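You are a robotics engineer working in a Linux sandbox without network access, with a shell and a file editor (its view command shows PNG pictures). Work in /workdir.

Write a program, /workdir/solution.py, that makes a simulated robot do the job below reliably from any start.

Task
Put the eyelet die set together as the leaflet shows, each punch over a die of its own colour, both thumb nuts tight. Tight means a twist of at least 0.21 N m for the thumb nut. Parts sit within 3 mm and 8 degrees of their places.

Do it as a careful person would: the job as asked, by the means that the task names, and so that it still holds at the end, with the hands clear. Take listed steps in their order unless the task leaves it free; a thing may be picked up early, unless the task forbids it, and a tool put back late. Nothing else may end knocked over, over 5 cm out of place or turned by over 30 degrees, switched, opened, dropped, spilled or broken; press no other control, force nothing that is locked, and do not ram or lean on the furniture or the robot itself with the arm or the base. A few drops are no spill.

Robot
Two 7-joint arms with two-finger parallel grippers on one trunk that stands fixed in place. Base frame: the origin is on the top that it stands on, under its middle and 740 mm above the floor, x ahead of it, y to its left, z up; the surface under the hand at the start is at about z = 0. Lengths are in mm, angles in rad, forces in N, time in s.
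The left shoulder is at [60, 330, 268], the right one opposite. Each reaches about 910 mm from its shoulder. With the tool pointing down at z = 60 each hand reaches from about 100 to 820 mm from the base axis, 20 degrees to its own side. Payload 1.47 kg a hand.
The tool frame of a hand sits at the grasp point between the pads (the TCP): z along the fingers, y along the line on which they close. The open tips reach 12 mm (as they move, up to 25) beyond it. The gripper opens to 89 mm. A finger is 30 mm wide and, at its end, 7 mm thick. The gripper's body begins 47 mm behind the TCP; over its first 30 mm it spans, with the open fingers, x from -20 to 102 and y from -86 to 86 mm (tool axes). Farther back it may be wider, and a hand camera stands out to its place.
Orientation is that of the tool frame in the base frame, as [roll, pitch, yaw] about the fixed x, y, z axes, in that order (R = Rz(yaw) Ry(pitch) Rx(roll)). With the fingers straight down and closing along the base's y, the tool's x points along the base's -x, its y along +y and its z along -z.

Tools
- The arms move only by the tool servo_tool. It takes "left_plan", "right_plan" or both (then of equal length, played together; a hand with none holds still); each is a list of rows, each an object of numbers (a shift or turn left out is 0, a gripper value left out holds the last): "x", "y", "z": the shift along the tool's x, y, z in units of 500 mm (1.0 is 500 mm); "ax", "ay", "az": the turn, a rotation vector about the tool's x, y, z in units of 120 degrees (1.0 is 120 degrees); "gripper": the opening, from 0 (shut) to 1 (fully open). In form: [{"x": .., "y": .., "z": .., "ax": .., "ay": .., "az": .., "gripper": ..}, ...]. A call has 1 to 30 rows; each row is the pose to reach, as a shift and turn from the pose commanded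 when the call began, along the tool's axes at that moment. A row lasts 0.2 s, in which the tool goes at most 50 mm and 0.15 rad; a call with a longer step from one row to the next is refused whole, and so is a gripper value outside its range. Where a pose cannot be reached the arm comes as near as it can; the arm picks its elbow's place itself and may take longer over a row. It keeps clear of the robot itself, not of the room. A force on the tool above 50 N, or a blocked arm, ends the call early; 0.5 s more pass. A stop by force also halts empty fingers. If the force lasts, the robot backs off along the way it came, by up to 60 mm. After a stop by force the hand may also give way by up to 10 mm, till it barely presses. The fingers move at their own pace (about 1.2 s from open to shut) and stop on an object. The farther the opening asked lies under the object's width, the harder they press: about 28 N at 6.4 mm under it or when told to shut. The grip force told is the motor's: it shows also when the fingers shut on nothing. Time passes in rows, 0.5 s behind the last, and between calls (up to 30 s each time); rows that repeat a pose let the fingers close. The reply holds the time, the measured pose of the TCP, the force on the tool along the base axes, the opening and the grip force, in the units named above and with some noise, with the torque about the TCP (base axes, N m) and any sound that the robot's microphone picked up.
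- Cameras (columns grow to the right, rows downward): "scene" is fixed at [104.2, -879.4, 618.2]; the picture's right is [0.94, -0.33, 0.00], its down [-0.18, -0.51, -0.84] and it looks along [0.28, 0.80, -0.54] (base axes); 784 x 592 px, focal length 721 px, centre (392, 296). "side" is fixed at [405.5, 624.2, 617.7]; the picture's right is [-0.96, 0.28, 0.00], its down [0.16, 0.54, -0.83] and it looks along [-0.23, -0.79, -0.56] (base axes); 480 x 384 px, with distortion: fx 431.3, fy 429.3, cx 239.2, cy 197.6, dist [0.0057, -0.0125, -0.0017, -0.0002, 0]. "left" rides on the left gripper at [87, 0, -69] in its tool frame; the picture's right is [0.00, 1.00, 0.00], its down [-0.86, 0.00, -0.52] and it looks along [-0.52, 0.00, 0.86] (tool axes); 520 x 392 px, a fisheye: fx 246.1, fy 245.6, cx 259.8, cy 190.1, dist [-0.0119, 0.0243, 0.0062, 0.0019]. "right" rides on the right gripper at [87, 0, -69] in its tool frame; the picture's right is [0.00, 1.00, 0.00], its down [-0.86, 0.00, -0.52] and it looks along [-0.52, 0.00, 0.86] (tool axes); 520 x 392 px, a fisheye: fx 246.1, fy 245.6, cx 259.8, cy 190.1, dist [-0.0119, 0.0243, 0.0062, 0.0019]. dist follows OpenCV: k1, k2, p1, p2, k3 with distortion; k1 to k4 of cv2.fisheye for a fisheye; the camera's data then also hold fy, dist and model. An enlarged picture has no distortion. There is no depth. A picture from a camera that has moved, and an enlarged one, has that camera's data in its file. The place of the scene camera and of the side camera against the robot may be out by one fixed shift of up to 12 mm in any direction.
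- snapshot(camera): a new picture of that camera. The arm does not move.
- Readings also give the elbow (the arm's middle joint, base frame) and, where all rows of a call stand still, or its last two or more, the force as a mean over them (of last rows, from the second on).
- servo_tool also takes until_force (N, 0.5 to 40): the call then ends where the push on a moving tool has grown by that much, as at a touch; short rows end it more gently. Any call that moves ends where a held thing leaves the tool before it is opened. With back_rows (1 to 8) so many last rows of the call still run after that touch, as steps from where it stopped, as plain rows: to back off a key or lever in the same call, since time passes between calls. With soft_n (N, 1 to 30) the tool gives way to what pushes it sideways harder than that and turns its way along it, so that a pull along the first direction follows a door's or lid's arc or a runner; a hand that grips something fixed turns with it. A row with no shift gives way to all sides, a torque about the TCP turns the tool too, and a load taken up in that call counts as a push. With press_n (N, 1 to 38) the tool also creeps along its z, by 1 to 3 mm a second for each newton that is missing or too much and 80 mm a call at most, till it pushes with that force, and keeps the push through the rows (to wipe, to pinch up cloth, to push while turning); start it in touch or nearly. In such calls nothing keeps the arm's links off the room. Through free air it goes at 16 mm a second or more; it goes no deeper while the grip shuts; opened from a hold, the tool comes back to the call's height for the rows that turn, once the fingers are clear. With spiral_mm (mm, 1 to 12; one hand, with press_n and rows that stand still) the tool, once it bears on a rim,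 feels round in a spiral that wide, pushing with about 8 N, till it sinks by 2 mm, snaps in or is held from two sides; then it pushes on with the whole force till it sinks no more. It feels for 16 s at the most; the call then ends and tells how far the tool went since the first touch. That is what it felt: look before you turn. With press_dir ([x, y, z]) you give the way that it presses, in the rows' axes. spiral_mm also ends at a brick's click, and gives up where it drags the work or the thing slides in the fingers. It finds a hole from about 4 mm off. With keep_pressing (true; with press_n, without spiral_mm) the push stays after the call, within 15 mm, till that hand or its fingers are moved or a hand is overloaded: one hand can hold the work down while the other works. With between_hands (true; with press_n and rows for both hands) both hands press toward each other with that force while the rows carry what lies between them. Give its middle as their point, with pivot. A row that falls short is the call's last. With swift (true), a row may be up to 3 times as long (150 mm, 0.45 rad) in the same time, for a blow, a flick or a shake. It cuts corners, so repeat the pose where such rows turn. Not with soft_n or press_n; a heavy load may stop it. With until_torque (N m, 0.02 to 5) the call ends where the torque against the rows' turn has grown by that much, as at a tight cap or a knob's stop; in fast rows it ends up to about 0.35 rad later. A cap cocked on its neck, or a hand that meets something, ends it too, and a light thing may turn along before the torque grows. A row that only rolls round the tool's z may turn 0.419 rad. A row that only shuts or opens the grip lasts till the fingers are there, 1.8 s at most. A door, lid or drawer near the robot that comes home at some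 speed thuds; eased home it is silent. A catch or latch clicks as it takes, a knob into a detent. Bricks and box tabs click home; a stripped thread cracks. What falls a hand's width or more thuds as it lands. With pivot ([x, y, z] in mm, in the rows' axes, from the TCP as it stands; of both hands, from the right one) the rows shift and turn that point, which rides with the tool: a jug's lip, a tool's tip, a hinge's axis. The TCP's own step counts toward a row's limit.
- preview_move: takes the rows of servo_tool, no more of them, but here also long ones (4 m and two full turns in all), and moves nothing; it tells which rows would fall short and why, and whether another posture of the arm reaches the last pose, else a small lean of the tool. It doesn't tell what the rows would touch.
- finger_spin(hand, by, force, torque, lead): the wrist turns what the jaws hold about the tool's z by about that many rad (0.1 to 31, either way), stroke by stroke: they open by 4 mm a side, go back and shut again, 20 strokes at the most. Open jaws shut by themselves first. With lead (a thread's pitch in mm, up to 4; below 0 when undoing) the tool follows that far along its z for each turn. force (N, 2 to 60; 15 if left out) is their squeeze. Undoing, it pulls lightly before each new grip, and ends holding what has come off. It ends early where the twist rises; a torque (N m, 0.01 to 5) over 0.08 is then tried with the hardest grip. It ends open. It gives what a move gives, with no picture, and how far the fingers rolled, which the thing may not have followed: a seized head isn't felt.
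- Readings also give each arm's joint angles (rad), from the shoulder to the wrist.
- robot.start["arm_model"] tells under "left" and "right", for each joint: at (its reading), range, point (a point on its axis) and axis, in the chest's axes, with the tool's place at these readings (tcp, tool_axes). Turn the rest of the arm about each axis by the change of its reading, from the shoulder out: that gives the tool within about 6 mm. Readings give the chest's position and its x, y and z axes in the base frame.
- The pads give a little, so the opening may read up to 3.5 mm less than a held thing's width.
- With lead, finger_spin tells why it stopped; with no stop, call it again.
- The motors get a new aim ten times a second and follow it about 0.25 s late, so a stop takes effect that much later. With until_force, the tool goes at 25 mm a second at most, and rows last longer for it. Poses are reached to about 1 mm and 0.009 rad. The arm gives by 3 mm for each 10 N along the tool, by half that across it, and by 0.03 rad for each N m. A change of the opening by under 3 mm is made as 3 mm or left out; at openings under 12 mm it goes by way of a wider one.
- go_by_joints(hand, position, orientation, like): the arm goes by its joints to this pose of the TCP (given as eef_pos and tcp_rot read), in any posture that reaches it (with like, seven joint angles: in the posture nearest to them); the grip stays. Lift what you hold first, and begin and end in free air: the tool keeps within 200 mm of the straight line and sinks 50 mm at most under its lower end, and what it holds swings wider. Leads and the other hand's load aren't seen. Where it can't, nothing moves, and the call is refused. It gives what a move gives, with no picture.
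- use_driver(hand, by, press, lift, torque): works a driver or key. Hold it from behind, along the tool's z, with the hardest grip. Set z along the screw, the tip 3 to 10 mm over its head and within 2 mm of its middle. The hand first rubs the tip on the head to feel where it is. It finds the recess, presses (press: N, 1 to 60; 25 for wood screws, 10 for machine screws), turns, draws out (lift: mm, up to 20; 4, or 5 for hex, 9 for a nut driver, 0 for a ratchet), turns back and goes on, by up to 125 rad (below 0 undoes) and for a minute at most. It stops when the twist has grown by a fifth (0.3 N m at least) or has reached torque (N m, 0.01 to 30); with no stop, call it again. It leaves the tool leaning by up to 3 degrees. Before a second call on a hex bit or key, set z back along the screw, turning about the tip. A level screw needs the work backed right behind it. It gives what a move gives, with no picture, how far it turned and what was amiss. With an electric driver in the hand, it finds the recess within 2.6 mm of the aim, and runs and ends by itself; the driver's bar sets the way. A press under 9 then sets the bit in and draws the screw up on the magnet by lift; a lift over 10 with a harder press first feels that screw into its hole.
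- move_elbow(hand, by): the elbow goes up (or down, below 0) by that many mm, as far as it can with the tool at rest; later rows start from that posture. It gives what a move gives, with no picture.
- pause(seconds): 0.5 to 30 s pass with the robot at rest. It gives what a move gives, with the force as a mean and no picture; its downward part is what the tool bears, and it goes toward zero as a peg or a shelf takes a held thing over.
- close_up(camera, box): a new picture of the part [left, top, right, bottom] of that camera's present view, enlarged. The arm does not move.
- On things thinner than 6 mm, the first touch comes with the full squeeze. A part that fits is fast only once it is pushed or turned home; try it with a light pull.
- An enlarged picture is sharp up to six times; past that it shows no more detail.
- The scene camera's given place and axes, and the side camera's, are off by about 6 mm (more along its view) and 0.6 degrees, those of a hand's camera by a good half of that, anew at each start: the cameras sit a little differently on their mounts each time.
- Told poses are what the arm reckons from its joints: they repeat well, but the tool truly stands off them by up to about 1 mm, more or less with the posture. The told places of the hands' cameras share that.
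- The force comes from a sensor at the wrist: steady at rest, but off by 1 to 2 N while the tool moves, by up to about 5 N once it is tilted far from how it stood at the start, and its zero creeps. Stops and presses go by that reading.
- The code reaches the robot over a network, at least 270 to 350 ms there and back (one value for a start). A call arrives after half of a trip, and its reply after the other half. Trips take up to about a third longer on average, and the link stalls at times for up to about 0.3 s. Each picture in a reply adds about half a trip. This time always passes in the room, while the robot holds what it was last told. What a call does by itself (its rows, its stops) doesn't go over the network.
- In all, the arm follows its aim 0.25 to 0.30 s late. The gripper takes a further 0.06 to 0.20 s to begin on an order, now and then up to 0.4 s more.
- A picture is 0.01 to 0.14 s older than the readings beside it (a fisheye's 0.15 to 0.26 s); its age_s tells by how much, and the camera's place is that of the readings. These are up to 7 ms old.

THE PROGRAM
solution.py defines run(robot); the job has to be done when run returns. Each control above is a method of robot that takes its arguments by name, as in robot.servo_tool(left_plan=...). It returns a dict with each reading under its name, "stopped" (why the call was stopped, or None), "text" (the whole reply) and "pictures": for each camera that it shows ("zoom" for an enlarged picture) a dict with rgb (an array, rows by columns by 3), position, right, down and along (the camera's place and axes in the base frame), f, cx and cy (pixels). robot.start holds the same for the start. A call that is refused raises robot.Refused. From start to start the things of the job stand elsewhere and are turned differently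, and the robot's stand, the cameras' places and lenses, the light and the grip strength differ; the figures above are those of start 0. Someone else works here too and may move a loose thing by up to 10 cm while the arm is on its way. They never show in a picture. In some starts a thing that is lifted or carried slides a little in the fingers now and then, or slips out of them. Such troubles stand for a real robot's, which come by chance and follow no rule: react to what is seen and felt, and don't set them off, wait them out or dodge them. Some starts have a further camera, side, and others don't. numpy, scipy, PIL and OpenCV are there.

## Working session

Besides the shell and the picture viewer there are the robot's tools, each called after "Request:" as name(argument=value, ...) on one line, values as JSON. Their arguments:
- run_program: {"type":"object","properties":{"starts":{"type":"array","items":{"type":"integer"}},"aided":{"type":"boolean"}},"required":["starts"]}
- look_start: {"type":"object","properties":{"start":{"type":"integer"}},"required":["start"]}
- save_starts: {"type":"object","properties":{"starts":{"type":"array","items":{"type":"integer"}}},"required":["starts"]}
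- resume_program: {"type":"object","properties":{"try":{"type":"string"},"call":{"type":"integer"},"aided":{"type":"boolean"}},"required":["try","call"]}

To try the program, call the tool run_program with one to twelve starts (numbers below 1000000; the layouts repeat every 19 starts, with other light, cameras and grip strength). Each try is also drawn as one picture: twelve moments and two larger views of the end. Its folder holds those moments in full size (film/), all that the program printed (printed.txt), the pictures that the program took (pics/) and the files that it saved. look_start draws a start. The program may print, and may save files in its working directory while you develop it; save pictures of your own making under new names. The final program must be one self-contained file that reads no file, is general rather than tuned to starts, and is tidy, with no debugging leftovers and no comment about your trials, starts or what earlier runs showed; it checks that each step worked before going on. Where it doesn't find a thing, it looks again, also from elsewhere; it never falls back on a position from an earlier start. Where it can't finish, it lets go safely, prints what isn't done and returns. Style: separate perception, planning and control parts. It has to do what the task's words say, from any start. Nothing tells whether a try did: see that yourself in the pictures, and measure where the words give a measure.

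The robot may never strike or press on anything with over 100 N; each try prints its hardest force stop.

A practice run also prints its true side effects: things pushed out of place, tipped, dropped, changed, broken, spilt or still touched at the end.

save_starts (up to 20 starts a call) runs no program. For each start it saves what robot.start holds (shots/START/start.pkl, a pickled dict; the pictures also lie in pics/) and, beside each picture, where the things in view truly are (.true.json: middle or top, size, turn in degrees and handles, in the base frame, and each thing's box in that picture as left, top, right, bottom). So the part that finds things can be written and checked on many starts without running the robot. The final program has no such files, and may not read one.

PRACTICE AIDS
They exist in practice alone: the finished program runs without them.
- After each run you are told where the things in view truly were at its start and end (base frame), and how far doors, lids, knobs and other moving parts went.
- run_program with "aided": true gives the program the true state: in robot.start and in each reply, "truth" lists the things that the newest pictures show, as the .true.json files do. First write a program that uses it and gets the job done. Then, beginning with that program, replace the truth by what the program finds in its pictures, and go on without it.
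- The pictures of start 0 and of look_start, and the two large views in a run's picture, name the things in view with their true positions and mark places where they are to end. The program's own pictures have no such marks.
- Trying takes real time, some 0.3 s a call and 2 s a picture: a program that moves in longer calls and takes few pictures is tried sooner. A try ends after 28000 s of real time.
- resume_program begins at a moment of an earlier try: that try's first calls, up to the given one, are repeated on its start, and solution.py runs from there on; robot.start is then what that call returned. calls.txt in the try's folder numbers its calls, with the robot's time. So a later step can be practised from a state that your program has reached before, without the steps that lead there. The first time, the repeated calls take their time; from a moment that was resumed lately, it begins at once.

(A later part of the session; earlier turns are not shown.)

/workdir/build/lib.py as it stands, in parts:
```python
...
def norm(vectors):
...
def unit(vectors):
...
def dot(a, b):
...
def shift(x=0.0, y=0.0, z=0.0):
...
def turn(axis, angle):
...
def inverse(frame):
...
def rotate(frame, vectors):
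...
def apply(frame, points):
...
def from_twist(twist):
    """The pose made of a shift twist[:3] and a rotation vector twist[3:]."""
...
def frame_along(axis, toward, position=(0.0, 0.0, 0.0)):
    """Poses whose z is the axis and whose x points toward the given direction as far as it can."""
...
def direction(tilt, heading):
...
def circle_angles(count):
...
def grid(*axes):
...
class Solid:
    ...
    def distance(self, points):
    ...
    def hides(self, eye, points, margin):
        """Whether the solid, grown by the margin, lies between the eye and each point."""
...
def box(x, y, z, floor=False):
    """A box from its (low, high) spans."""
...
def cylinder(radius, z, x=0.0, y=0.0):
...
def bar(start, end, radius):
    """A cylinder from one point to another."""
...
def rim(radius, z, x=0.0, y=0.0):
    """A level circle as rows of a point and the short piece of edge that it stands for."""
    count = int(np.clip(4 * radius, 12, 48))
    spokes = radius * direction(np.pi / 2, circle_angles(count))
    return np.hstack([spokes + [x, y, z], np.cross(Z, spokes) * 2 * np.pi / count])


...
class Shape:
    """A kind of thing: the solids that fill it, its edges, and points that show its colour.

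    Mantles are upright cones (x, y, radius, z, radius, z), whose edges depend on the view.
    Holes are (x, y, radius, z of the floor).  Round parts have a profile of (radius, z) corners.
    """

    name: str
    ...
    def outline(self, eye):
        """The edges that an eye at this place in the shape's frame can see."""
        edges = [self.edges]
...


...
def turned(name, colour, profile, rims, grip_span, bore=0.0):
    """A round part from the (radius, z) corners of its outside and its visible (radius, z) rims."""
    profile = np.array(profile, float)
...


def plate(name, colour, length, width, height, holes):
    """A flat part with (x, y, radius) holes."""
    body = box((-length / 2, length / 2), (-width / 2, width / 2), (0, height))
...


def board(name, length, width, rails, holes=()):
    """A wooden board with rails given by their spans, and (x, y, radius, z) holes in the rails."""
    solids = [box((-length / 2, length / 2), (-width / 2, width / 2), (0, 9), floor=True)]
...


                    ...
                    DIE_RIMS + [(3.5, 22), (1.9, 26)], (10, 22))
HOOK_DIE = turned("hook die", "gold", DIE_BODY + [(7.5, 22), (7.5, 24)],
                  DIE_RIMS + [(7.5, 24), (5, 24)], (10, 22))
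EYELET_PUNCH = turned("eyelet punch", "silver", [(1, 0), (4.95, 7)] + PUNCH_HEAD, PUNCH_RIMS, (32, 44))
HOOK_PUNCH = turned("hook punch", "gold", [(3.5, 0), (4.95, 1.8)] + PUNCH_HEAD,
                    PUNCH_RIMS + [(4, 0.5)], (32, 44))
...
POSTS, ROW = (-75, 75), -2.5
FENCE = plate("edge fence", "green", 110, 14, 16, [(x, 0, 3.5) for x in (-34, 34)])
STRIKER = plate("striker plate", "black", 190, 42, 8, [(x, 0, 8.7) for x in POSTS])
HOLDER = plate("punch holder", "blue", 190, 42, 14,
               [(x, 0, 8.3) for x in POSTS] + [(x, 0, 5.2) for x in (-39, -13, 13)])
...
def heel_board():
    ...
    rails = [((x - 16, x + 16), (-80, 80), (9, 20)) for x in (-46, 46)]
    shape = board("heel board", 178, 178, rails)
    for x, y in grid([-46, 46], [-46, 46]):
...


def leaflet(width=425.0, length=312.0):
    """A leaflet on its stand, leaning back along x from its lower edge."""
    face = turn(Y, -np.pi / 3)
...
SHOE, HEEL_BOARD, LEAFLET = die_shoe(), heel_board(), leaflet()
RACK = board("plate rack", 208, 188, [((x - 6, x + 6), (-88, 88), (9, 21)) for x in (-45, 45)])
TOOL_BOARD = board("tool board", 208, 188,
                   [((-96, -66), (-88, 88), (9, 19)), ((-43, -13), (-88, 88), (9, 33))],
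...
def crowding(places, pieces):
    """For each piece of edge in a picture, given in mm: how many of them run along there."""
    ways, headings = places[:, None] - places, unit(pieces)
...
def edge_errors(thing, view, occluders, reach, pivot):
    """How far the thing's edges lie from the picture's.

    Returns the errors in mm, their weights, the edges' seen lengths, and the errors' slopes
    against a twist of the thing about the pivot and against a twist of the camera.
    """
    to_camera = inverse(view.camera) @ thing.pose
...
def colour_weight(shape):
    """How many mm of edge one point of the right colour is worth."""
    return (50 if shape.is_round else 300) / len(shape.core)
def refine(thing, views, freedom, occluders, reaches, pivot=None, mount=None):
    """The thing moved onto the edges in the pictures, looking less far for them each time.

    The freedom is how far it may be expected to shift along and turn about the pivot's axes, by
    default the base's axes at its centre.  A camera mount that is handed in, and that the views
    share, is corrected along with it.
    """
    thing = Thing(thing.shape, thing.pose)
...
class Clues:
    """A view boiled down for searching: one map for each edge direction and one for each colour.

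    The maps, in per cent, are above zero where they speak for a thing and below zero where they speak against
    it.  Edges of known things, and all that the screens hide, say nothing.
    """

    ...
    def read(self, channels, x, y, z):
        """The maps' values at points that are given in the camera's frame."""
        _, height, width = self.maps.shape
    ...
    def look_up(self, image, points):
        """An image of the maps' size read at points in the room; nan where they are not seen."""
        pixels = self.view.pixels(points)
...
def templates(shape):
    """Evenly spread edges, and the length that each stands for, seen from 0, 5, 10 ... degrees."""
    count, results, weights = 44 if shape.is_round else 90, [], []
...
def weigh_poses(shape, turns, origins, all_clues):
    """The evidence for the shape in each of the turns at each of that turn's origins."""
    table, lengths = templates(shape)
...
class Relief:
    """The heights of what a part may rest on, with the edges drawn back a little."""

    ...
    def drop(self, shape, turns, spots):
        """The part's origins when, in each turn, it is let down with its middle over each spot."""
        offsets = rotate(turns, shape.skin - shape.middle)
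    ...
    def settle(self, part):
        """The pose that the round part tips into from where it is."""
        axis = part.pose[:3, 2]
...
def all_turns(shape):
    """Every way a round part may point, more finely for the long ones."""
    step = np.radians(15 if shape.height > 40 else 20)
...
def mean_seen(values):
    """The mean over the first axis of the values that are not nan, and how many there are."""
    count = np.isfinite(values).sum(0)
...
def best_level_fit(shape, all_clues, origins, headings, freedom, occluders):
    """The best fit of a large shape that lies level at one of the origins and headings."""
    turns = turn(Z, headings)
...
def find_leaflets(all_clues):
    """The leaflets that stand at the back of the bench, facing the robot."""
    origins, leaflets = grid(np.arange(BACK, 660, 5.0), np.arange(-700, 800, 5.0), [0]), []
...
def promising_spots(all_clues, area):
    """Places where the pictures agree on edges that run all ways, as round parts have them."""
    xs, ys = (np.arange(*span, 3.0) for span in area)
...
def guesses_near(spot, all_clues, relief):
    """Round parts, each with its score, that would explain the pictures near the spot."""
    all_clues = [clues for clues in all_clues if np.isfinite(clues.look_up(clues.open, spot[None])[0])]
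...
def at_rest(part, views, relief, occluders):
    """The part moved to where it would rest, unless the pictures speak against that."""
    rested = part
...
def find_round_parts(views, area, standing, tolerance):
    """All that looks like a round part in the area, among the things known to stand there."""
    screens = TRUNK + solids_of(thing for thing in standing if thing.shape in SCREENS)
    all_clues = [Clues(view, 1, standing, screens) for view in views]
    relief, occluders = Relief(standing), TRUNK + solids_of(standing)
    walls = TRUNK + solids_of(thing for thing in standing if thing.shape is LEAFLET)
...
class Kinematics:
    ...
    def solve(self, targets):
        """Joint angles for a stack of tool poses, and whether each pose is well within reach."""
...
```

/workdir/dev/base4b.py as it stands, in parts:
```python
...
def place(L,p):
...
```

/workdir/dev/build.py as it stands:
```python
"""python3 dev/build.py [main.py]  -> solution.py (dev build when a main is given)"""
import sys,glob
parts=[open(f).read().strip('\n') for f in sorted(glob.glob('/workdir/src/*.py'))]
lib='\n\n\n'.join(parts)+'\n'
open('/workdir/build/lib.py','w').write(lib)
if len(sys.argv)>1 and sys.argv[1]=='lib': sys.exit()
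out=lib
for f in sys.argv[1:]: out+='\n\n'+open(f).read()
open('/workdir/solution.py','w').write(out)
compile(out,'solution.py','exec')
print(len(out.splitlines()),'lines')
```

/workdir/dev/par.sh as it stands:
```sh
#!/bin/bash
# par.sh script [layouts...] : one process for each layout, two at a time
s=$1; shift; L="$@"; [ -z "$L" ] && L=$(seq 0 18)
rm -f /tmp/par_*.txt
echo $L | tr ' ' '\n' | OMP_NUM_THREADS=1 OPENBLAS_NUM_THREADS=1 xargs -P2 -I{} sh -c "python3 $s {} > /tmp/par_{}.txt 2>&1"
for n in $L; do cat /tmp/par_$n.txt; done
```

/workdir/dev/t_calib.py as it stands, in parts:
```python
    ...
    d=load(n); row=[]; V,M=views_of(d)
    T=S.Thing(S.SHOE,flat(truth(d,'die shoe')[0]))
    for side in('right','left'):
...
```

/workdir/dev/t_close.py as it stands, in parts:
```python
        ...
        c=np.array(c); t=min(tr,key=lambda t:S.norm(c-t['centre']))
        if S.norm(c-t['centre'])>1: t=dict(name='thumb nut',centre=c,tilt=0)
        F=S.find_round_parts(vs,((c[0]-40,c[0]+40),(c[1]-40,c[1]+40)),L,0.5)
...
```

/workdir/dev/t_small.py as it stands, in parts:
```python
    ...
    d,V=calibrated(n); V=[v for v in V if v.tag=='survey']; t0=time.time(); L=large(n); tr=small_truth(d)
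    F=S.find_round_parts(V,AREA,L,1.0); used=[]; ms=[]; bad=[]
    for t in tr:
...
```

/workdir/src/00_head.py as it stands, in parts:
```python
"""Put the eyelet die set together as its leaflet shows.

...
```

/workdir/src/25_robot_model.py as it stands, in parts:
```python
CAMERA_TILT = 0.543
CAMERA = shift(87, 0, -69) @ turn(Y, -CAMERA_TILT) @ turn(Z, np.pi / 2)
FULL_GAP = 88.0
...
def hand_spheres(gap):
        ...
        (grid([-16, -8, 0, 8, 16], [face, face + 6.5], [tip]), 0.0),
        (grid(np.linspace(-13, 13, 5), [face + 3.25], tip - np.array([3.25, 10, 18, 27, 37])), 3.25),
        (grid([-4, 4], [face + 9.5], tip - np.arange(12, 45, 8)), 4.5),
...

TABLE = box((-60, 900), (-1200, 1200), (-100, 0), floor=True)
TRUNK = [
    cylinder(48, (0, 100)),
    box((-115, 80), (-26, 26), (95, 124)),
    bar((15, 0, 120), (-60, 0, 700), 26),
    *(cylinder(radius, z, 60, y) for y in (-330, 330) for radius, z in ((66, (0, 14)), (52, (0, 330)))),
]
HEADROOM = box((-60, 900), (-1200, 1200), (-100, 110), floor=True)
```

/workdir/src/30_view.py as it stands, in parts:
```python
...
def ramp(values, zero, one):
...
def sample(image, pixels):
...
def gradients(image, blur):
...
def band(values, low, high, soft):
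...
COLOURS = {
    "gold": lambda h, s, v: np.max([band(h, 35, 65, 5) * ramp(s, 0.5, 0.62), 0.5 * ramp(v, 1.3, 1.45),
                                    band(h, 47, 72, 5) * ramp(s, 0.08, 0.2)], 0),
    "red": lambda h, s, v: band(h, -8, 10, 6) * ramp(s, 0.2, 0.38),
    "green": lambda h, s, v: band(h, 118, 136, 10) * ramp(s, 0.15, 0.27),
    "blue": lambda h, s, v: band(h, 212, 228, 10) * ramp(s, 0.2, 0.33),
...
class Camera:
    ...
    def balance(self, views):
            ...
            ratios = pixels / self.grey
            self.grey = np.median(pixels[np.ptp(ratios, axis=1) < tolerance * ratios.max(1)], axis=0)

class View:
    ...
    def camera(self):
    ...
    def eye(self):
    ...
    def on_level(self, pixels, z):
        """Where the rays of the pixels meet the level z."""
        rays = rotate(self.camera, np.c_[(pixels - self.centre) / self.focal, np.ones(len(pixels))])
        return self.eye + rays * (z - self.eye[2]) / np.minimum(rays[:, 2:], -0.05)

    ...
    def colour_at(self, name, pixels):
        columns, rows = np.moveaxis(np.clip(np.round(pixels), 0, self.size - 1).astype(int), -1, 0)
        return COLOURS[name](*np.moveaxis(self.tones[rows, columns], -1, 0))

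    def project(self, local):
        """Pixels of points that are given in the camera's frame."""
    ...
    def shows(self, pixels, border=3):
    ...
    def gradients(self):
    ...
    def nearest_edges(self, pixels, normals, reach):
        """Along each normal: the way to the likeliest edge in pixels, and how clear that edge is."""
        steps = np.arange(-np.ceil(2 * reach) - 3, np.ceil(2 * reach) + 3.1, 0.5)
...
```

```bash
cd /workdir && cp -r src /tmp/src_backup_ctx && cat > src/20_shapes.py <<'E'
# ======================================================================================
# Models
# ======================================================================================

def rim(radius, z, x=0.0, y=0.0):
    """A level circle as rows of a point and the short piece of edge that it stands for."""
    count = int(np.clip(4 * radius, 12, 48))
    spokes = radius * direction(np.pi / 2, circle_angles(count))
    return np.hstack([spokes + [x, y, z], np.cross(Z, spokes) * 2 * np.pi / count])


def line(start, end, spacing):
    start, end = np.asarray(start, float), np.asarray(end, float)
    count = max(2, int(norm(end - start) / spacing))
    piece = (end - start) / count
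    return np.hstack([start + np.outer(np.arange(count) + 0.5, piece), np.tile(piece, (count, 1))])


def top_edges(solid, spacing=4.0):
    corners = apply(solid.frame, solid.half * [[-1, -1, 1], [1, -1, 1], [1, 1, 1], [-1, 1, 1]])
    return np.vstack([line(a, b, spacing) for a, b in zip(corners, np.roll(corners, 1, 0))])


def hidden(solids, eye, points, margin):
    result = np.zeros(len(points), bool)
    for solid in solids:
        result |= solid.hides(eye, points, margin)
    return result


@dataclass(eq=False)
class Shape:
    """A kind of thing: the solids that fill it, its edges, and points that show its colour.

    Mantles are upright cones (x, y, radius, z, radius, z), whose edges depend on the view.
    Holes are (x, y, radius, z of the floor).  Round parts have a profile of (radius, z) corners.
    A part is gripped across its grip width, somewhere within the heights of its grip span.
    """

    name: str
    colour: str
    solids: list
    edges: np.ndarray
    core: np.ndarray
    mantles: list = field(default_factory=list)
    holes: list = field(default_factory=list)
    profile: np.ndarray = None
    grip_width: float = 0.0
    grip_span: tuple = (0.0, 0.0)

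    @functools.cached_property
    def hull(self):
        return np.vstack([solid.corners() for solid in self.solids])

    @functools.cached_property
    def skin(self):
        """Points all over a part."""
        if not self.is_round:
            spans = zip(self.hull.min(0), self.hull.max(0), (17, 3, 2))
            return grid(*(np.linspace(*span) for span in spans))
        rings = np.vstack([np.linspace(a, b, int(abs(b[1] - a[1]) / 7) + 2)
                           for a, b in zip(self.profile, self.profile[1:])])
        return np.vstack([radius * direction(np.pi / 2, circle_angles(2 * int(radius / 2 + 2)))
                          + z * Z for radius, z in np.unique(rings, axis=0)])

    @functools.cached_property
    def height(self):
        return self.hull[:, 2].max()

    @property
    def middle(self):
        return Z * self.height / 2

    @functools.cached_property
    def reach(self):
        return norm(self.hull - self.middle).max()

    @property
    def is_round(self):
        return self.profile is not None

    @property
    def has_equal_ends(self):
        return self.is_round and len(self.profile) == 2

    def outline(self, eye):
        """The edges that an eye at this place in the shape's frame can see."""
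        edges = [self.edges]
        for x, y, low_radius, low, high_radius, high in self.mantles:
            away = eye[:2] - [x, y]
            radius = low_radius + (high_radius - low_radius) * (eye[2] - low) / (high - low)
            if abs(radius) < norm(away):
                spread = np.arccos(radius / norm(away)) * np.array([-1, 1])
                for side in direction(np.pi / 2, np.arctan2(away[1], away[0]) + spread):
                    edges.append(line([x, y, low] + low_radius * side,
                                      [x, y, high] + high_radius * side,
                                      1.5 if self.is_round else 5.0))
        edges = np.vstack(edges)
        return edges[~hidden(self.solids, eye, edges[:, :3], -0.45)]


@dataclass(eq=False)
class Thing:
    """A shape at a pose, with the share of its edges and of its colour that pictures showed.

    The evidence sums up, in mm of edge, what spoke for it less what spoke against it.
    """

    shape: Shape
    pose: np.ndarray
    match: float = 0.0
    tint: float = 0.0
    evidence: float = 0.0

    @property
    def centre(self):
        return apply(self.pose, self.shape.middle)

    @property
    def solids(self):
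        return [solid.moved(self.pose) for solid in self.shape.solids]


def solids_of(things):
    return [solid for thing in things for solid in thing.solids]


def turned(name, colour, profile, rims, grip_span, bore=0.0):
    """A round part from the (radius, z) corners of its outside and its visible (radius, z) rims."""
    profile = np.array(profile, float)
    sides = [(a, b) for a, b in zip(profile, profile[1:]) if b[1] > a[1]]
    solids = [cylinder((a[0] + b[0]) / 2, (a[1], b[1])) for a, b in sides]
    edges = np.vstack([rim(*circle) for circle in rims])
    core = np.vstack([rim((min(a[0], b[0]) + (bore or 0.2 * a[0])) / 2, z)[::3, :3] for a, b in sides
                      if b[1] - a[1] > 8 for z in np.arange(a[1] + 3, b[1] - 1, 5)])
    mantles = [(0, 0, *a, *b) for a, b in sides if b[1] - a[1] > 3]
    return Shape(name, colour, solids, edges, core, mantles, profile=profile,
                 grip_width=2 * profile[:, 0].max(), grip_span=grip_span)


def sleeve(name, colour, radius, bore, height):
    return turned(name, colour, [(radius, 0), (radius, height)],
                  grid([radius, bore], [0, height]), (0, height), bore)


def plate(name, colour, length, width, height, holes):
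    """A flat part with (x, y, radius) holes."""
    body = box((-length / 2, length / 2), (-width / 2, width / 2), (0, height))
    core = grid(np.linspace(-0.45, 0.45, 14) * length, np.array([-0.3, 0.0, 0.3]) * width, [height])
    for x, y, radius in holes:
        core = core[norm(core[:, :2] - [x, y]) > radius + 2]
    edges = np.vstack([top_edges(body)] + [rim(radius, height, x, y) for x, y, radius in holes])
    return Shape(name, colour, [body], edges, core, grip_width=width, grip_span=(0, height))


def board(name, length, width, rails, holes=()):
    """A wooden board with rails given by their spans, and (x, y, radius, z) holes in the rails."""
    solids = [box((-length / 2, length / 2), (-width / 2, width / 2), (0, 9), floor=True)]
    solids += [box(*spans, floor=True) for spans in rails]
    edges = [top_edges(solid) for solid in solids] + [rim(r, z, x, y) for x, y, r, z in holes]
    core = grid(np.linspace(-0.46, 0.46, 7) * length, np.linspace(-0.46, 0.46, 7) * width, [9])
    return Shape(name, "wood", solids, np.vstack(edges), core,
                 holes=[(*hole[:3], 9) for hole in holes])


HOLES, POSTS, ROW = (-39, -13, 13, 39), (-75, 75), -2.5
PINS, PIN_ROW = (-34, 34), 32.5


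def die_shoe():
    shoe = plate("die shoe", "slate", 200, 95, 20, [(x, ROW, 6.3) for x in HOLES])
    for x in POSTS:
        shoe.solids += [cylinder(8, (20, 103), x, ROW), cylinder(4, (103, 120.5), x, ROW)]
        shoe.mantles += [(x, ROW, 8, 30, 8, 101), (x, ROW, 4, 106, 4, 119)]
        shoe.edges = np.vstack([shoe.edges, rim(3.2, 120.5, x, ROW)])
    for x in PINS:
        shoe.solids.append(cylinder(3, (20, 31), x, PIN_ROW))
        shoe.edges = np.vstack([shoe.edges, rim(2.6, 31, x, PIN_ROW)])
    return shoe


def heel_board():
    """The board with the heels, where the things of the job next door begin."""
    rails = [((x - 16, x + 16), (-80, 80), (9, 20)) for x in (-46, 46)]
    shape = board("heel board", 178, 178, rails)
    for x, y in grid([-46, 46], [-46, 46]):
        shape.solids.append(box((x - 28, x + 28), (y - 32, y + 32), (18, 28)))
        shape.edges = np.vstack([shape.edges, rim(2.8, 26, x, y - 14), rim(2.8, 26, x, y + 14)])
        shape.core = shape.core[np.abs(shape.core[:, :2] - [x, y]).max(1) > 29]
    return shape


def leaflet(width=425.0, length=312.0):
    """A leaflet on its stand, leaning back along x from its lower edge."""
    face = turn(Y, -np.pi / 3)
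    sheet = box((0, length), (-width / 2, width / 2), (-3, 1.5)).moved(face)
    stand = box((8, 200), (-width / 2, width / 2), (0, 3))
    core = grid([6], np.linspace(-0.48, 0.48, 16) * width, [1])
    return Shape("leaflet", "paper", [sheet, stand], top_edges(sheet, 8.0), apply(face, core))


DIE_BODY, DIE_RIMS = [(5.9, 0), (5.9, 10), (10, 10), (10, 22)], [(5.4, 0), (10, 10), (9.7, 22)]
PUNCH_HEAD, PUNCH_RIMS = [(4.95, 32), (9, 32), (9, 44)], [(9, 32), (8.7, 44)]
EYELET_DIE = turned("eyelet die", "silver", DIE_BODY + [(3.5, 22), (2, 26)],
                    DIE_RIMS + [(3.5, 22), (1.9, 26)], (10, 22))
HOOK_DIE = turned("hook die", "gold", DIE_BODY + [(7.5, 22), (7.5, 24)],
                  DIE_RIMS + [(7.5, 24), (5, 24)], (10, 22))
EYELET_PUNCH = turned("eyelet punch", "silver", [(1, 0), (4.95, 7)] + PUNCH_HEAD,
                      PUNCH_RIMS, (32, 44))
HOOK_PUNCH = turned("hook punch", "gold", [(3.5, 0), (4.95, 1.8)] + PUNCH_HEAD,
                    PUNCH_RIMS + [(4, 0.5)], (32, 44))
SPRING = sleeve("spring", "red", 13.5, 8.6, 44)
COLLAR = sleeve("collar", "white", 13, 8.4, 10)
NUT = sleeve("thumb nut", "black", 14.75, 4.3, 15)
FENCE = plate("edge fence", "green", 110, 14, 16, [(x, 0, 3.5) for x in PINS])
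STRIKER = plate("striker plate", "black", 190, 42, 8, [(x, 0, 8.7) for x in POSTS])
HOLDER = plate("punch holder", "blue", 190, 42, 14,
               [(x, 0, 8.3) for x in POSTS] + [(x, 0, 5.2) for x in HOLES[:3]])
SHOE, HEEL_BOARD, LEAFLET = die_shoe(), heel_board(), leaflet()
RACK = board("plate rack", 208, 188, [((x - 6, x + 6), (-88, 88), (9, 21)) for x in (-45, 45)])
TOOL_BOARD = board("tool board", 208, 188,
                   [((-96, -66), (-88, 88), (9, 19)), ((-43, -13), (-88, 88), (9, 33))],
                   [(x, y, radius, z) for x, radius, z in ((-81, 6.3, 19), (-28, 5.3, 33))
                    for y in (-66, -22, 22, 66)])
PUNCHES, PLATES = (EYELET_PUNCH, HOOK_PUNCH), (HOLDER, STRIKER, FENCE)
ROUND_PARTS = (EYELET_DIE, HOOK_DIE, *PUNCHES, SPRING, COLLAR, NUT)


@dataclass(frozen=True)
class Seat:
    """Where a part belongs, in the shoe's frame.

    Its foot meets the hole or the post at the entry height.  It may be let go from any of the
    drops above its place, the first being the best.
    """

    shape: Shape
    place: tuple
    entry: float
    drops: tuple

    @property
    def pose(self):
        return shift(*self.place)

    @property
    def depth(self):
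        return self.entry - self.place[2]


def row_of_seats(shapes, xs, y, z, entry, drops):
    return tuple(Seat(shape, (x, y, z), entry, drops) for shape, x in zip(shapes, xs))


STEPS = (
    row_of_seats([EYELET_DIE] * 2 + [HOOK_DIE] * 2, HOLES, ROW, 10, 20, (0.3, 2, 4, 5.5)),
    row_of_seats([FENCE], [0], PIN_ROW, 20, 31, (0.3, 3)),
    row_of_seats([SPRING] * 2, POSTS, ROW, 20, 120.5, (0.5, 8, 16, 26, 40)),
    row_of_seats([HOLDER], [0], ROW, 64, 120.5, (0.3, 3)),
    row_of_seats([EYELET_PUNCH] * 2 + [HOOK_PUNCH] * 2, HOLES, ROW, 46, 78, (0.5, 4, 8, 13, 18, 22)),
    row_of_seats([STRIKER], [0], ROW, 90, 120.5, (0.3, 3)),
    row_of_seats([COLLAR] * 2, POSTS, ROW, 98, 120.5, (0.3, 3, 6)),
    row_of_seats([NUT] * 2, POSTS, ROW, 114.5, 120.5, (0.0,)),
)
TIGHT_NUT_HEIGHT, THREAD_PITCH = 107.0, 1.25


@functools.lru_cache(maxsize=None)
def assembled(seats):
    """The shoe with parts in these seats, as one shape."""
    shape = replace(SHOE, solids=list(SHOE.solids), mantles=list(SHOE.mantles))
    for seat in seats:
        x, y, z = seat.place
        shape.solids += Thing(seat.shape, seat.pose).solids
        shape.edges = np.vstack([shape.edges, seat.shape.edges + [x, y, z, 0, 0, 0]])
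        shape.mantles += [tuple(np.add(mantle, [x, y, 0, z, 0, z])) for mantle in seat.shape.mantles]
    shape.core = shape.core[~hidden(shape.solids[1:], 5000 * Z, shape.core, 2.0)]
    return shape
E
python3 - <<'E'
import re
p='/workdir/src/25_robot_model.py'; s=open(p).read()
s=s[:s.index('TABLE = box')]+'''TABLE = box((-60, 900), (-1200, 1200), (-100, 0), floor=True)
WALL = box((830, 900), (-1200, 1200), (0, 1000))
MAST = [cylinder(48, (0, 100)), box((-115, 80), (-26, 26), (95, 124)),
        bar((15, 0, 120), (-60, 0, 700), 26)]
TRUNK = MAST + [cylinder(radius, z, 60, y) for y in (-330, 330)
                for radius, z in ((66, (0, 14)), (52, (0, 330)))]
SHOULDERS = [cylinder(85, (190, 350), 60, y) for y in (-330, 330)]
BACKDROP = box((0, 200), (-900, 900), (0, 312)).moved(shift(x=490) @ turn(Y, np.pi / 6))
HEADROOM = box((-60, 900), (-1200, 1200), (-100, 110), floor=True)
TRAVEL_HEIGHT = 132.0
'''
s=s.replace('''CAMERA_TILT = 0.543
CAMERA = shift(87, 0, -69) @ turn(Y, -CAMERA_TILT) @ turn(Z, np.pi / 2)''','''CAMERA = shift(87, 0, -69) @ turn(Y, -0.543) @ turn(Z, np.pi / 2)''')
s=s.replace("(grid(np.linspace(-13, 13, 5), [face + 3.25], tip - np.array([3.25, 10, 18, 27, 37])), 3.25),","(grid(np.linspace(-13, 13, 5), [face + 3.25], tip - np.r_[3.25, 10, 18, 27, 37]), 3.25),")
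open(p,'w').write(s)

p='/workdir/src/30_view.py'; s=open(p).read()
s=s.replace('''    "gold": lambda h, s, v: np.max([band(h, 35, 65, 5) * ramp(s, 0.5, 0.62), 0.5 * ramp(v, 1.3, 1.45),
                                    band(h, 47, 72, 5) * ramp(s, 0.08, 0.2)], 0),''','''    "gold": lambda h, s, v: np.max([band(h, 35, 65, 5) * ramp(s, 0.5, 0.62),
                                    band(h, 47, 72, 5) * ramp(s, 0.08, 0.2),
                                    0.5 * ramp(v, 1.3, 1.45)], 0),''')
s=s.replace('''            self.grey = np.median(pixels[np.ptp(ratios, axis=1) < tolerance * ratios.max(1)], axis=0)''','''            neutral = np.ptp(ratios, axis=1) < tolerance * ratios.max(1)
            self.grey = np.median(pixels[neutral], axis=0)''')
s=s.replace('''        rays = rotate(self.camera, np.c_[(pixels - self.centre) / self.focal, np.ones(len(pixels))])
''','''        rays = rotate(self.camera, np.c_[pixels - self.centre, np.full(len(pixels), self.focal)])
        rays /= self.focal
''')
s=s.replace('''        rays = rotate(self.camera, np.c_[pixels - self.centre, np.full(len(pixels), self.focal)])
        rays /= self.focal
''','''        rays = np.c_[(pixels - self.centre) / self.focal, np.ones(len(pixels))]
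        rays = rotate(self.camera, rays)
''')
s=s.replace('''        columns, rows = np.moveaxis(np.clip(np.round(pixels), 0, self.size - 1).astype(int), -1, 0)
        return COLOURS[name](*np.moveaxis(self.tones[rows, columns], -1, 0))''','''        columns, rows = np.clip(np.round(pixels), 0, self.size - 1).astype(int).T
        return COLOURS[name](*self.tones[rows, columns].T)''')
s=s.replace('''        """Along each normal: the way to the likeliest edge in pixels, and how clear that edge is."""''','''        """Along each normal: the way to the likeliest edge in pixels, and how clear it is."""''')
open(p,'w').write(s)
E
cat > src/31_fit.py <<'E'
def crowding(places, pieces):
    """For each piece of edge in a picture, given in mm: how many of them run along there."""
    ways, headings = places[:, None] - places, unit(pieces)
    along = dot(ways, headings)
    nearness = np.exp(-0.5 * (along ** 2 / 1.5 ** 2 + (dot(ways, ways) - along ** 2) / 0.8 ** 2))
    return np.maximum(1, (nearness * (headings @ headings.T) ** 4) @ norm(pieces) / 3.8)


def edge_errors(thing, view, occluders, reach, pivot):
    """How far the thing's edges lie from the picture's.

    Returns the errors in mm, their weights, the edges' seen lengths, and the errors' slopes
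    against a twist of the thing about the pivot and against a twist of the camera.
    """
    to_camera = inverse(view.camera) @ thing.pose
    edges = thing.shape.outline(inverse(to_camera)[:3, 3])
    edges = edges[view.shows(view.project(apply(to_camera, edges[:, :3])))]
    edges = edges[~hidden(occluders, view.eye, apply(thing.pose, edges[:, :3]), -0.4)]
    if not len(edges):
        return np.zeros(0), np.zeros(0), np.zeros(0), np.zeros((0, 12))
    points = apply(to_camera, edges[:, :3])
    pixels, scale = view.project(points), view.focal / points[:, 2]
    pieces = view.project(points + rotate(to_camera, edges[:, 3:])) - pixels
    normals, lengths = unit(pieces[:, ::-1] * [-1, 1]), norm(pieces) / scale
    if thing.shape.is_round:
        lengths /= crowding(pixels / scale.mean(), pieces / scale.mean())
    offsets, clear = view.nearest_edges(pixels, normals, max(0.8, reach * scale.mean()))
    slope = np.c_[normals, -dot(normals, points[:, :2]) / points[:, 2]]
    to_pivot = inverse(pivot) @ view.camera
    own = rotate(to_pivot, slope)
    slopes = [own, np.cross(apply(to_pivot, points), own), -slope, -np.cross(points, slope)]
    return offsets / scale, clear, lengths, np.hstack(slopes)


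def colours_seen(thing, view, occluders):
    points = apply(thing.pose, thing.shape.core)
    pixels = view.pixels(points)
    seen = view.shows(pixels) & ~hidden(occluders, view.eye, points, -0.4)
    return view.colour_at(thing.shape.colour, pixels[seen])


def colour_weight(shape):
    """How many mm of edge one point of the right colour is worth."""
    return (50 if shape.is_round else 300) / len(shape.core)


def refine(thing, views, freedom, occluders, reaches, pivot=None, mount=None):
    """The thing moved onto the edges in the pictures, looking less far for them each time.

    The freedom is how far it may be expected to shift along and turn about the pivot's axes, by
    default the base's axes at its centre.  A camera mount that is handed in, and that the views
    share, is corrected along with it.
    """
    thing = Thing(thing.shape, thing.pose)
    pivot = pose(position=thing.centre) if pivot is None else pivot
    spread = np.r_[freedom, np.repeat([4.0, 0.008], 3) * (mount is not None)]
    moved = np.zeros(12)
    for reach in reaches:
        measured = [edge_errors(thing, view, occluders, reach, pivot) for view in views]
        errors, clear, lengths, slopes = map(np.concatenate, zip(*measured))
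        slopes *= spread
        trust, step = clear * np.minimum(lengths, 2) / (2 * reach) ** 2, np.zeros(12)
        for _ in range(3):
            weighted = slopes.T * trust / (1 + ((errors - slopes @ step) / reach) ** 2) ** 2
            step = np.linalg.solve(weighted @ slopes + np.eye(12), weighted @ errors - moved)
        moved += step
        thing.pose = pivot @ from_twist((step * spread)[:6]) @ inverse(pivot) @ thing.pose
        if mount is not None:
            mount[:] = mount @ from_twist((step * spread)[6:])
    found = clear * np.exp(-0.5 * ((errors - slopes @ step) / (0.1 + reaches[-1])) ** 2)
    thing.match = found @ lengths / max(lengths.sum(), 1e-6)
    tints = np.concatenate([colours_seen(thing, view, occluders) for view in views])
    thing.tint = tints.mean() if len(tints) else 0.0
    thing.evidence = (found - 0.35) @ lengths + colour_weight(thing.shape) * (tints - 0.5).sum()
    return thing
E
cat > src/32_search.py <<'E'
class Clues:
    """A view boiled down for searching: one map for each edge direction and one for each colour.

    The maps, in per cent, are above zero where they speak for a thing and below zero where they
    speak against it.  Edges of known things, and all that the screens hide, say nothing.
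    """

    SCALE, DIRECTIONS = 1.25, 8

    def __init__(self, view, slack, known=(), screens=()):
        self.view, self.zoom = view, min(1.0, self.SCALE / view.scale)
        size = tuple(np.round(view.size * self.zoom).astype(int))
        dx, dy = gradients(cv2.resize(view.image, size, interpolation=cv2.INTER_AREA), 0.8)
        doubled = dot(dx, dx) - dot(dy, dy) + 2j * dot(dx, dy)
        strength = np.sqrt(np.abs(doubled))
        noise = np.percentile(strength[::3, ::3], 40)
        crest = strength / np.maximum(cv2.dilate(strength, np.ones((3, 3))), 1e-6)
        sharp = strength - cv2.erode(strength, np.ones((7, 7)))
        explained = self.outlines(known, size)
        coarse = grid(*(np.linspace(0, length - 1, 96) for length in view.size))
        screened = hidden(screens, view.eye, view.on_level(coarse, 5), 3.0).reshape(96, 96).T
        self.open = cv2.resize(screened.astype(np.float32), size) < 0.5
        edges = ramp(sharp, 1.5 * noise + 0.5, 2.5 * noise + 5) * crest ** 3 * self.open * ~explained
        edges = [np.float32(edges * (0.5 + 0.5 * np.cos(np.angle(doubled) - angle)) ** 5)
                 for angle in circle_angles(self.DIRECTIONS)]
        radius = 8 * view.scale * self.zoom
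        density = np.sort([cv2.GaussianBlur(edge, (0, 0), radius) for edge in edges], 0)
        self.roundness = np.sqrt(np.maximum(density[:5].mean(0) * radius, 0))
        maps = [np.maximum(self.widened(edge, slack), 0.25 * explained) - 0.35 for edge in edges]
        tones = cv2.resize(view.tones, size, interpolation=cv2.INTER_NEAREST_EXACT)
        maps += [rule(*np.moveaxis(tones, -1, 0)) - 0.5 for rule in COLOURS.values()]
        self.maps = np.stack([np.pad(np.int8(100 * image * self.open), 1) for image in maps])

    def outlines(self, things, size):
        mask = np.zeros(size[::-1], np.uint8)
        for thing in things:
            edges = thing.shape.outline(apply(inverse(thing.pose), self.view.eye))
            ends = edges[:, None, :3] + edges[:, None, 3:] * [[-0.5], [0.5]]
            pixels = np.clip(self.view.pixels(apply(thing.pose, ends)) * self.zoom, -5000, 5000)
            cv2.polylines(mask, np.round(pixels).astype(np.int32), False, 1, 3)
        return mask > 0

    @staticmethod
    def widened(edge, slack):
        result = grown = edge
        for step in range(1, slack + 2):
            grown = cv2.dilate(grown, cv2.getStructuringElement(step % 2, (3, 3)))
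            result = np.maximum(result, grown * (1 - 0.6 * (step / (slack + 1)) ** 2))
        return result

    def read(self, channels, x, y, z):
        """The maps' values at points that are given in the camera's frame."""
        _, height, width = self.maps.shape
        factor = np.float32(self.view.focal * self.zoom) / np.maximum(z, 1)
        middle = ((self.view.centre + 0.5) * self.zoom + 1).astype(np.float32)
        columns = np.clip(x * factor + middle[0], 0, width - 1).astype(np.int32)
        rows = np.clip(y * factor + middle[1], 0, height - 1).astype(np.int32)
        return self.maps.ravel()[(channels * height + rows) * width + columns]

    def look_up(self, image, points):
        """An image of the maps' size read at points in the room; nan where they are not seen."""
        pixels = self.view.pixels(points)
        values = sample(np.where(self.open, image, np.nan).astype(np.float32), pixels * self.zoom)
        return np.where(self.view.shows(pixels, 8), values, np.nan)

    def colour(self, name):
        return self.maps[self.DIRECTIONS + list(COLOURS).index(name), 1:-1, 1:-1] / 100 + 0.5


@functools.lru_cache(maxsize=None)
def templates(shape):
    """Evenly spread edges, and the length that each stands for, seen from 0, 5, 10 ... degrees."""
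    count, results, weights = 44 if shape.is_round else 90, [], []
    for sight in direction(np.radians(np.arange(0, 181 if shape.is_round else 1, 5.0)), 0.0):
        edges = shape.outline(shape.middle + sight * (350 if shape.is_round else 5000))
        edges = edges[edges[:, 2] < 150]
        places, pieces = np.cross(edges[:, :3], sight), np.cross(edges[:, 3:], sight)
        lengths = np.cumsum(norm(pieces) / crowding(places, pieces))
        weights.append(lengths[-1] / count)
        results.append(edges[np.searchsorted(lengths, (np.arange(count) + 0.5) * weights[-1])])
    return np.array(results), np.array(weights)


def weigh_poses(shape, turns, origins, all_clues):
    """The evidence for the shape in each of the turns at each of that turn's origins."""
    table, lengths = templates(shape)
    core = shape.core[np.linspace(0, len(shape.core) - 1, 16).astype(int)]
    core_weight = colour_weight(shape) * len(shape.core) / len(core)
    total = np.zeros(origins.shape[:2], np.float32)
    for clues in all_clues:
        view, to_camera = clues.view, inverse(clues.view.camera)
        places = apply(to_camera, origins).astype(np.float32)
        seen = np.flatnonzero(view.shows(view.project(places[0]), -0.6 * shape.reach))
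        if not len(seen):
            continue
        places, frames, index = places[:, seen], turns, np.zeros(len(turns), int)
        if shape.is_round:
            sight = unit(view.eye - origins.mean((0, 1)))
            frames = frame_along(turns[:, :3, 2], sight)
            index = np.round(np.degrees(np.arccos(turns[:, :3, 2] @ sight)) / 5).astype(int)
        points, pieces = (rotate(to_camera @ frames, part) for part in np.split(table[index], 2, -1))
        near = places.mean(1, keepdims=True) + points
        along = view.project(near + pieces) - view.project(near)
        angles = np.arctan2(along[..., 0], -along[..., 1]) / np.pi
        channels = np.round(angles * clues.DIRECTIONS).astype(np.int32) % clues.DIRECTIONS
        colour = clues.DIRECTIONS + list(COLOURS).index(shape.colour)
        channels = np.pad(channels, ((0, 0), (0, len(core))), constant_values=colour)
        points = np.hstack([points, rotate(to_camera @ frames, core)]).astype(np.float32)
        coordinates = (places[:, :, None, axis] + points[:, None, :, axis] for axis in range(3))
        values = clues.read(channels[:, None], *coordinates)
        total[:, seen] += (values[..., :-len(core)].sum(-1) * lengths[index, None]
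                           + values[..., -len(core):].sum(-1) * core_weight)
    return total / 100


class Relief:
    """The heights of what a part may rest on, with the edges drawn back a little."""

    CORNER, SIZE = np.float32([-150, -900]), (1050, 1800)

    def __init__(self, things):
        heights = np.zeros(self.SIZE, np.float32)
        for thing in sorted(things, key=lambda thing: thing.centre[2]):
            hulls = [solid.corners() for solid in thing.solids]
            for corners in sorted(hulls, key=lambda hull: hull[:, 2].max()):
                outline = cv2.convexHull(self.cells(corners)[:, ::-1].copy())
                cv2.fillConvexPoly(heights, outline, float(corners[:, 2].max()))
            for x, y, radius, floor in thing.shape.holes:
                centre = self.cells(apply(thing.pose, [x, y, 0]))[::-1].tolist()
                cv2.circle(heights, centre, round(radius), floor, -1)
        self.heights = cv2.erode(heights, np.ones((5, 5)))

    def cells(self, points):
        cells = (points[..., :2] - self.CORNER + 0.5).astype(np.int32)
        return np.clip(cells, 0, np.array(self.SIZE, np.int32) - 1)

    def under(self, points):
        cells = self.cells(points)
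        return self.heights[cells[..., 0], cells[..., 1]]

    def drop(self, shape, turns, spots):
        """The part's origins when, in each turn, it is let down with its middle over each spot."""
        offsets = rotate(turns, shape.skin - shape.middle)[:, None]
        ground = self.under(np.float32(spots[:, None, :2]) + np.float32(offsets[..., :2]))
        heights = (ground - offsets[..., 2]).max(-1)
        middles = np.dstack([np.broadcast_to(spots[:, :2], heights.shape + (2,)), heights])
        return middles - rotate(turns, shape.middle[None])

    def settle(self, part):
        """The pose that the round part tips into from where it is."""
        axis = part.pose[:3, 2]
        tilts = np.radians(np.arange(181))
        turns = frame_along(direction(tilts, np.arctan2(axis[1], axis[0])), Z)
        origins = self.drop(part.shape, turns, part.centre[None])[:, 0]
        heights = (origins + rotate(turns, part.shape.middle[None])[:, 0])[:, 2]
        lowest = heights == ndimage.minimum_filter1d(heights, 9)
        rests = np.flatnonzero(lowest | (np.sin(tilts) < 1e-6))
        best = rests[np.argmin(np.abs(tilts[rests] - np.arccos(np.clip(axis[2], -1, 1))))]
        return shift(*origins[best]) @ turns[best]


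@functools.lru_cache(maxsize=None)
def all_turns(shape):
    """Every way a round part may point, more finely for the long ones."""
    step = np.radians(15 if shape.height > 40 else 20)
    last = 90 if shape.has_equal_ends else 180
    tilts = [tilt for tilt in (0, 20, 40, 60, 78, 90, 102, 120, 150, 180) if tilt <= last]
    axes = [direction(tilt, circle_angles(max(1, round(2 * np.pi * np.sin(tilt) / step))))
            for tilt in np.radians(tilts)]
    return frame_along(np.vstack(axes), Z)


def best_poses(scores, turns, origins, count, alike, apart):
    """The best scores and poses, each unlike the better ones in its turn or apart from them."""
    scores, poses = scores.copy(), []
    for _ in range(count):
        which, where = np.unravel_index(scores.argmax(), scores.shape)
        poses.append((scores.max(), shift(*origins[which, where]) @ turns[which]))
        near = norm(origins - origins[which, where]) < apart
        scores[near & alike(turns, turns[which])[:, None]] = -np.inf
    return poses
E
cat > src/33_find.py <<'E'
FLAT = np.array([8, 8, 0, 0, 0, 0.08])
NEARLY_FLAT = np.array([8, 8, 1, 0.003, 0.003, 0.08])
ROLLING = np.array([3, 3, 0, 0, 0, 0.2])
LOOSE = np.array([3, 3, 3, 0.25, 0.25, 0.25])
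LOOSE_PLATE = np.array([5, 5, 3, 0.03, 0.03, 0.06])
COARSE_TO_FINE = (4, 3, 2, 1.5, 1, 0.7, 0.5, 0.4)


def mean_seen(values):
    """The mean over the first axis of the values that are not nan, and how many there are."""
    count = np.isfinite(values).sum(0)
    return np.nansum(values, 0) / np.maximum(count, 1), count


def showing(views, point, margin):
    """The views that show the point, or miss it by less than the margin."""
    return [view for view in views if view.shows(view.pixels(point), -margin * view.scale)] or views


def best_fit(fits):
    return max(fits, key=lambda thing: thing.evidence, default=None)


def slide_and_flip(thing, views, freedom, occluders, slides):
    """A long, nearly symmetric thing fitted anew, also further along itself and end for end."""
    guesses = [Thing(thing.shape, thing.pose @ shift(x=slide) @ turn(Z, angle))
               for slide in slides for angle in (0, np.pi)]
    fits = [refine(guess, views, freedom, occluders, (3, 2, 1)) for guess in guesses]
    fits.sort(key=lambda fit: -fit.evidence)
    return best_fit(refine(fit, views, freedom, occluders, (2, 1.5, 1, 0.7, 0.5))
                    for fit in fits[:3])


def best_level_fit(shape, all_clues, origins, headings, freedom, occluders):
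    """The best fit of a large shape that lies level at one of the origins and headings."""
    def alike(turns, other):
        return np.abs(turns[:, :3, 0] @ other[:3, 0]) > 0.9

    turns = turn(Z, headings)
    origins = np.broadcast_to(origins, (len(turns),) + origins.shape)
    scores = np.vstack([weigh_poses(shape, turns[part], origins[part], all_clues)
                        for part in np.array_split(np.arange(len(turns)), 6)])
    views = [clues.view for clues in all_clues]
    return best_fit(refine(Thing(shape, guess), showing(views, guess[:3, 3], 0.8 * shape.reach),
                           freedom, occluders, (5, 4, 3, 2, 1.5, 1, 0.7))
                    for _, guess in best_poses(scores, turns, origins, 3, alike, 30))


def find_leaflets(all_clues):
    """The leaflets that stand at the back of the bench, facing the robot."""
    origins = grid(np.arange(460, 660, 5.0), np.arange(-700, 800, 5.0), [0])
    headings, leaflets = np.radians(np.arange(-6, 7, 1.5)), []
    while len(origins):
        found = best_level_fit(LEAFLET, all_clues, origins, headings, FLAT, ())
        if found.match < 0.45 or found.evidence < 50:
            break
        leaflets.append(found)
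        origins = origins[np.abs(origins[:, 1] - found.pose[1, 3]) > 430]
    return leaflets


def find_large(shape, all_clues, area, others):
    """The likeliest pose of a board, a plate or the die set in the area, or None."""
    xs, ys = (np.arange(*span, 6.0) for span in area)
    spots = grid(xs, ys, [20])
    cover, _ = mean_seen([clues.look_up(clues.colour(shape.colour), spots.reshape(len(xs), -1, 3))
                          for clues in all_clues])
    width = min(np.ptp(shape.hull[:, :2], axis=0).min(), 130)
    cover = ndimage.uniform_filter(cover, max(2, round(width / 6))).ravel()
    for solid in solids_of(other for other in others if other.shape.colour == shape.colour):
        cover[solid.distance(spots) < 0.4 * width] = 0
    levels, slides, freedom = [0], [0], FLAT
    if shape in PLATES:
        levels, slides, freedom = (0, 10, 21), range(-27, 28, 9), LOOSE_PLATE
    order = np.argsort(-cover)[:2500 // len(levels)]
    spots = spots[order[cover[order] > max(0.35 * cover.max(), 0.1)]]
    if not len(spots):
        return None
    origins = np.vstack([spots * [1, 1, 0] + level * Z for level in levels])
    best = best_level_fit(shape, all_clues, origins, circle_angles(72), freedom, solids_of(others))
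    views = showing([clues.view for clues in all_clues], best.centre, shape.reach)
    best = slide_and_flip(best, views, freedom, solids_of(others), slides)
    return best if best.match > 0.25 and best.evidence > 50 else None


def promising_spots(all_clues, area):
    """Places where the pictures agree on edges that run all ways, as round parts have them."""
    xs, ys = (np.arange(*span, 3.0) for span in area)
    votes = np.zeros((len(xs), len(ys)))
    for height in (8, 22, 38):
        spots = grid(xs, ys, [height]).reshape(len(xs), -1, 3)
        mean, count = mean_seen([clues.look_up(clues.roundness, spots) for clues in all_clues])
        votes = np.maximum(votes, mean * count / (count + 0.3))
    peaks = np.argwhere((votes == ndimage.maximum_filter(votes, 7)) & (votes > 0.25))
    return [np.array([xs[i], ys[j], 20]) for i, j in peaks[np.argsort(-votes[tuple(peaks.T)])]]


def guesses_near(spot, all_clues, relief):
    """Round parts, each with its score, that would explain the pictures near the spot."""
    def alike(turns, other):
        return turns[:, :3, 2] @ other[:3, 2] > 0.75

    all_clues = [clues for clues in all_clues
                 if np.isfinite(clues.look_up(clues.open, spot[None])[0])]
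    around = spot + grid(*[np.arange(-14, 15, 3.5)] * 2, [0])
    offsets = grid(*[np.arange(-30, 31, 2.5)] * 2, [0])
    for shape in ROUND_PARTS:
        tints = [clues.look_up(clues.colour(shape.colour), around) for clues in all_clues]
        if np.any(np.greater(tints, 0.45)):
            turns = all_turns(shape)
            origins = relief.drop(shape, turns, spot + offsets[norm(offsets) < shape.reach + 2])
            scores = weigh_poses(shape, turns, origins, all_clues)
            for score, guess in best_poses(scores, turns, origins, 4, alike, 15):
                yield Thing(shape, guess, evidence=score)


def worth_fitting(guesses):
    """The guesses that are neither repeats nor far worse than their rivals for the same spot."""
    kept = []
    for guess in sorted(guesses, key=lambda guess: -guess.evidence):
        rivals = [other for other in kept if norm(other.centre - guess.centre) < 14]
        repeated = any(other.shape is guess.shape and np.abs(other.pose - guess.pose).max() < 0.1
                       for other in rivals)
        least = max([-25] + [other.evidence * 0.7 - 30 for other in rivals])
        if not repeated and guess.evidence > least:
            kept.append(guess)
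    return kept


def sinks_into(part, solids):
    return any(solid.distance(apply(part.pose, part.shape.core)).min() < 0 for solid in solids)


def at_rest(part, views, relief, occluders):
    """The part moved to where it would rest, unless the pictures speak against that."""
    rested = part
    for _ in range(2):
        rested = Thing(part.shape, relief.settle(rested))
        rested = refine(rested, views, ROLLING, occluders, (1.5, 1, 0.7))
    on_level_ground = np.ptp(relief.under(apply(part.pose, 1.2 * part.shape.skin))) < 1
    agrees = rested.pose[:3, 2] @ part.pose[:3, 2] > (0.93 if on_level_ground else 0.997)
    near = norm(rested.centre - part.centre) < 6
    return replace(part, pose=rested.pose) if agrees and near else part


def find_round_parts(views, area, standing, taken, hints, tolerance):
    """All that looks like a round part in the area, among the things known to stand there.

    No part is found within the solids that are taken.  Hints are parts that were seen before.
    """
    walls = TRUNK + solids_of(thing for thing in standing if thing.shape is LEAFLET)
    heels = solids_of(thing for thing in standing if thing.shape is HEEL_BOARD)
    screens = walls + [solid for solid in heels if not solid.floor]
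    all_clues = [Clues(view, 1, standing, screens) for view in views]
    relief, occluders = Relief(standing), TRUNK + solids_of(standing)
    guesses = [guess for spot in promising_spots(all_clues, area)
               if min(solid.distance(spot * [1, 1, 0.2]) for solid in walls) > 3
               for guess in guesses_near(spot, all_clues, relief)]
    fits, parts = [], []
    for guess in worth_fitting(guesses) + hints:
        near = [solid for solid in occluders if solid.distance(guess.centre) < 70]
        seen = showing(views, guess.centre, 10)
        fits.append((refine(guess, seen, LOOSE, near, np.geomspace(1.8, tolerance, 5)), seen, near))
    for part, seen, near in sorted(fits, key=lambda fit: -fit[0].evidence):
        if part.evidence > 15 and not sinks_into(part, screens + taken + solids_of(parts)):
            parts.append(at_rest(part, seen, relief, near))
    return parts
E
sed -i 's/S.find_round_parts(V,AREA,L,1.0)/S.find_round_parts(V,AREA,L,[],[],1.0)/' dev/t_small.py
sed -i 's/,L,0.5)/,L,[],[],0.5)/' dev/t_close.py
python3 dev/build.py lib && cd dev && time ./par.sh t_close.py 0 1 2 5 6 7 8 11 14 15 16 18
```

```text
0 44s
    collar[166. 116.   5.] tilt0 -> ccol(165,118) m0.78 t0.8 e256 tilt 0 d[-0.78  2.2  -0.  ] v3
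    eyelet punch[218. 187.   7.] tilt81 -> epun(219,189) m0.59 t0.6 e109 tilt 81 d[0.64 2.41 0.32] v3
    spring[420. 157.  31.] tilt0 -> sspr(417,158) m0.79 t1.0 e319 tilt 0 d[-2.71  0.67  0.  ] v3
    eyelet punch[460. 109.   7.] tilt81 -> epun(458,110) m0.76 t0.6 e172 tilt 81 d[-1.84  1.33  0.32] v3
    collar[507.  84.   5.] tilt0 -> ccol(505,86) m0.83 t0.8 e281 tilt 0 d[-2.3   1.93 -0.  ] v3
1 29s

2 37s
    spring[291. 216.  22.] tilt89 -> sspr(291,209) m0.38 t0.9 e73 tilt 94 d[-0.05 -7.11  0.63] v3
5 35s
    hook die[485. -85.  11.] tilt0 -> hdie(487,-85) m0.77 t0.8 e257 tilt 0 d[ 2.07 -0.32  1.  ] v3
6 29s
    thumb nut[449. -71.  13.] tilt0 -> tnut(449,-70) m0.67 t1.0 e216 tilt 36 d[-0.2   0.86  0.98] v3
7 36s

8 32s

11 34s

14 27s

15 31s

16 31s

18 32s

real	3m40.397s
user	6m7.030s
sys	0m34.124s
```

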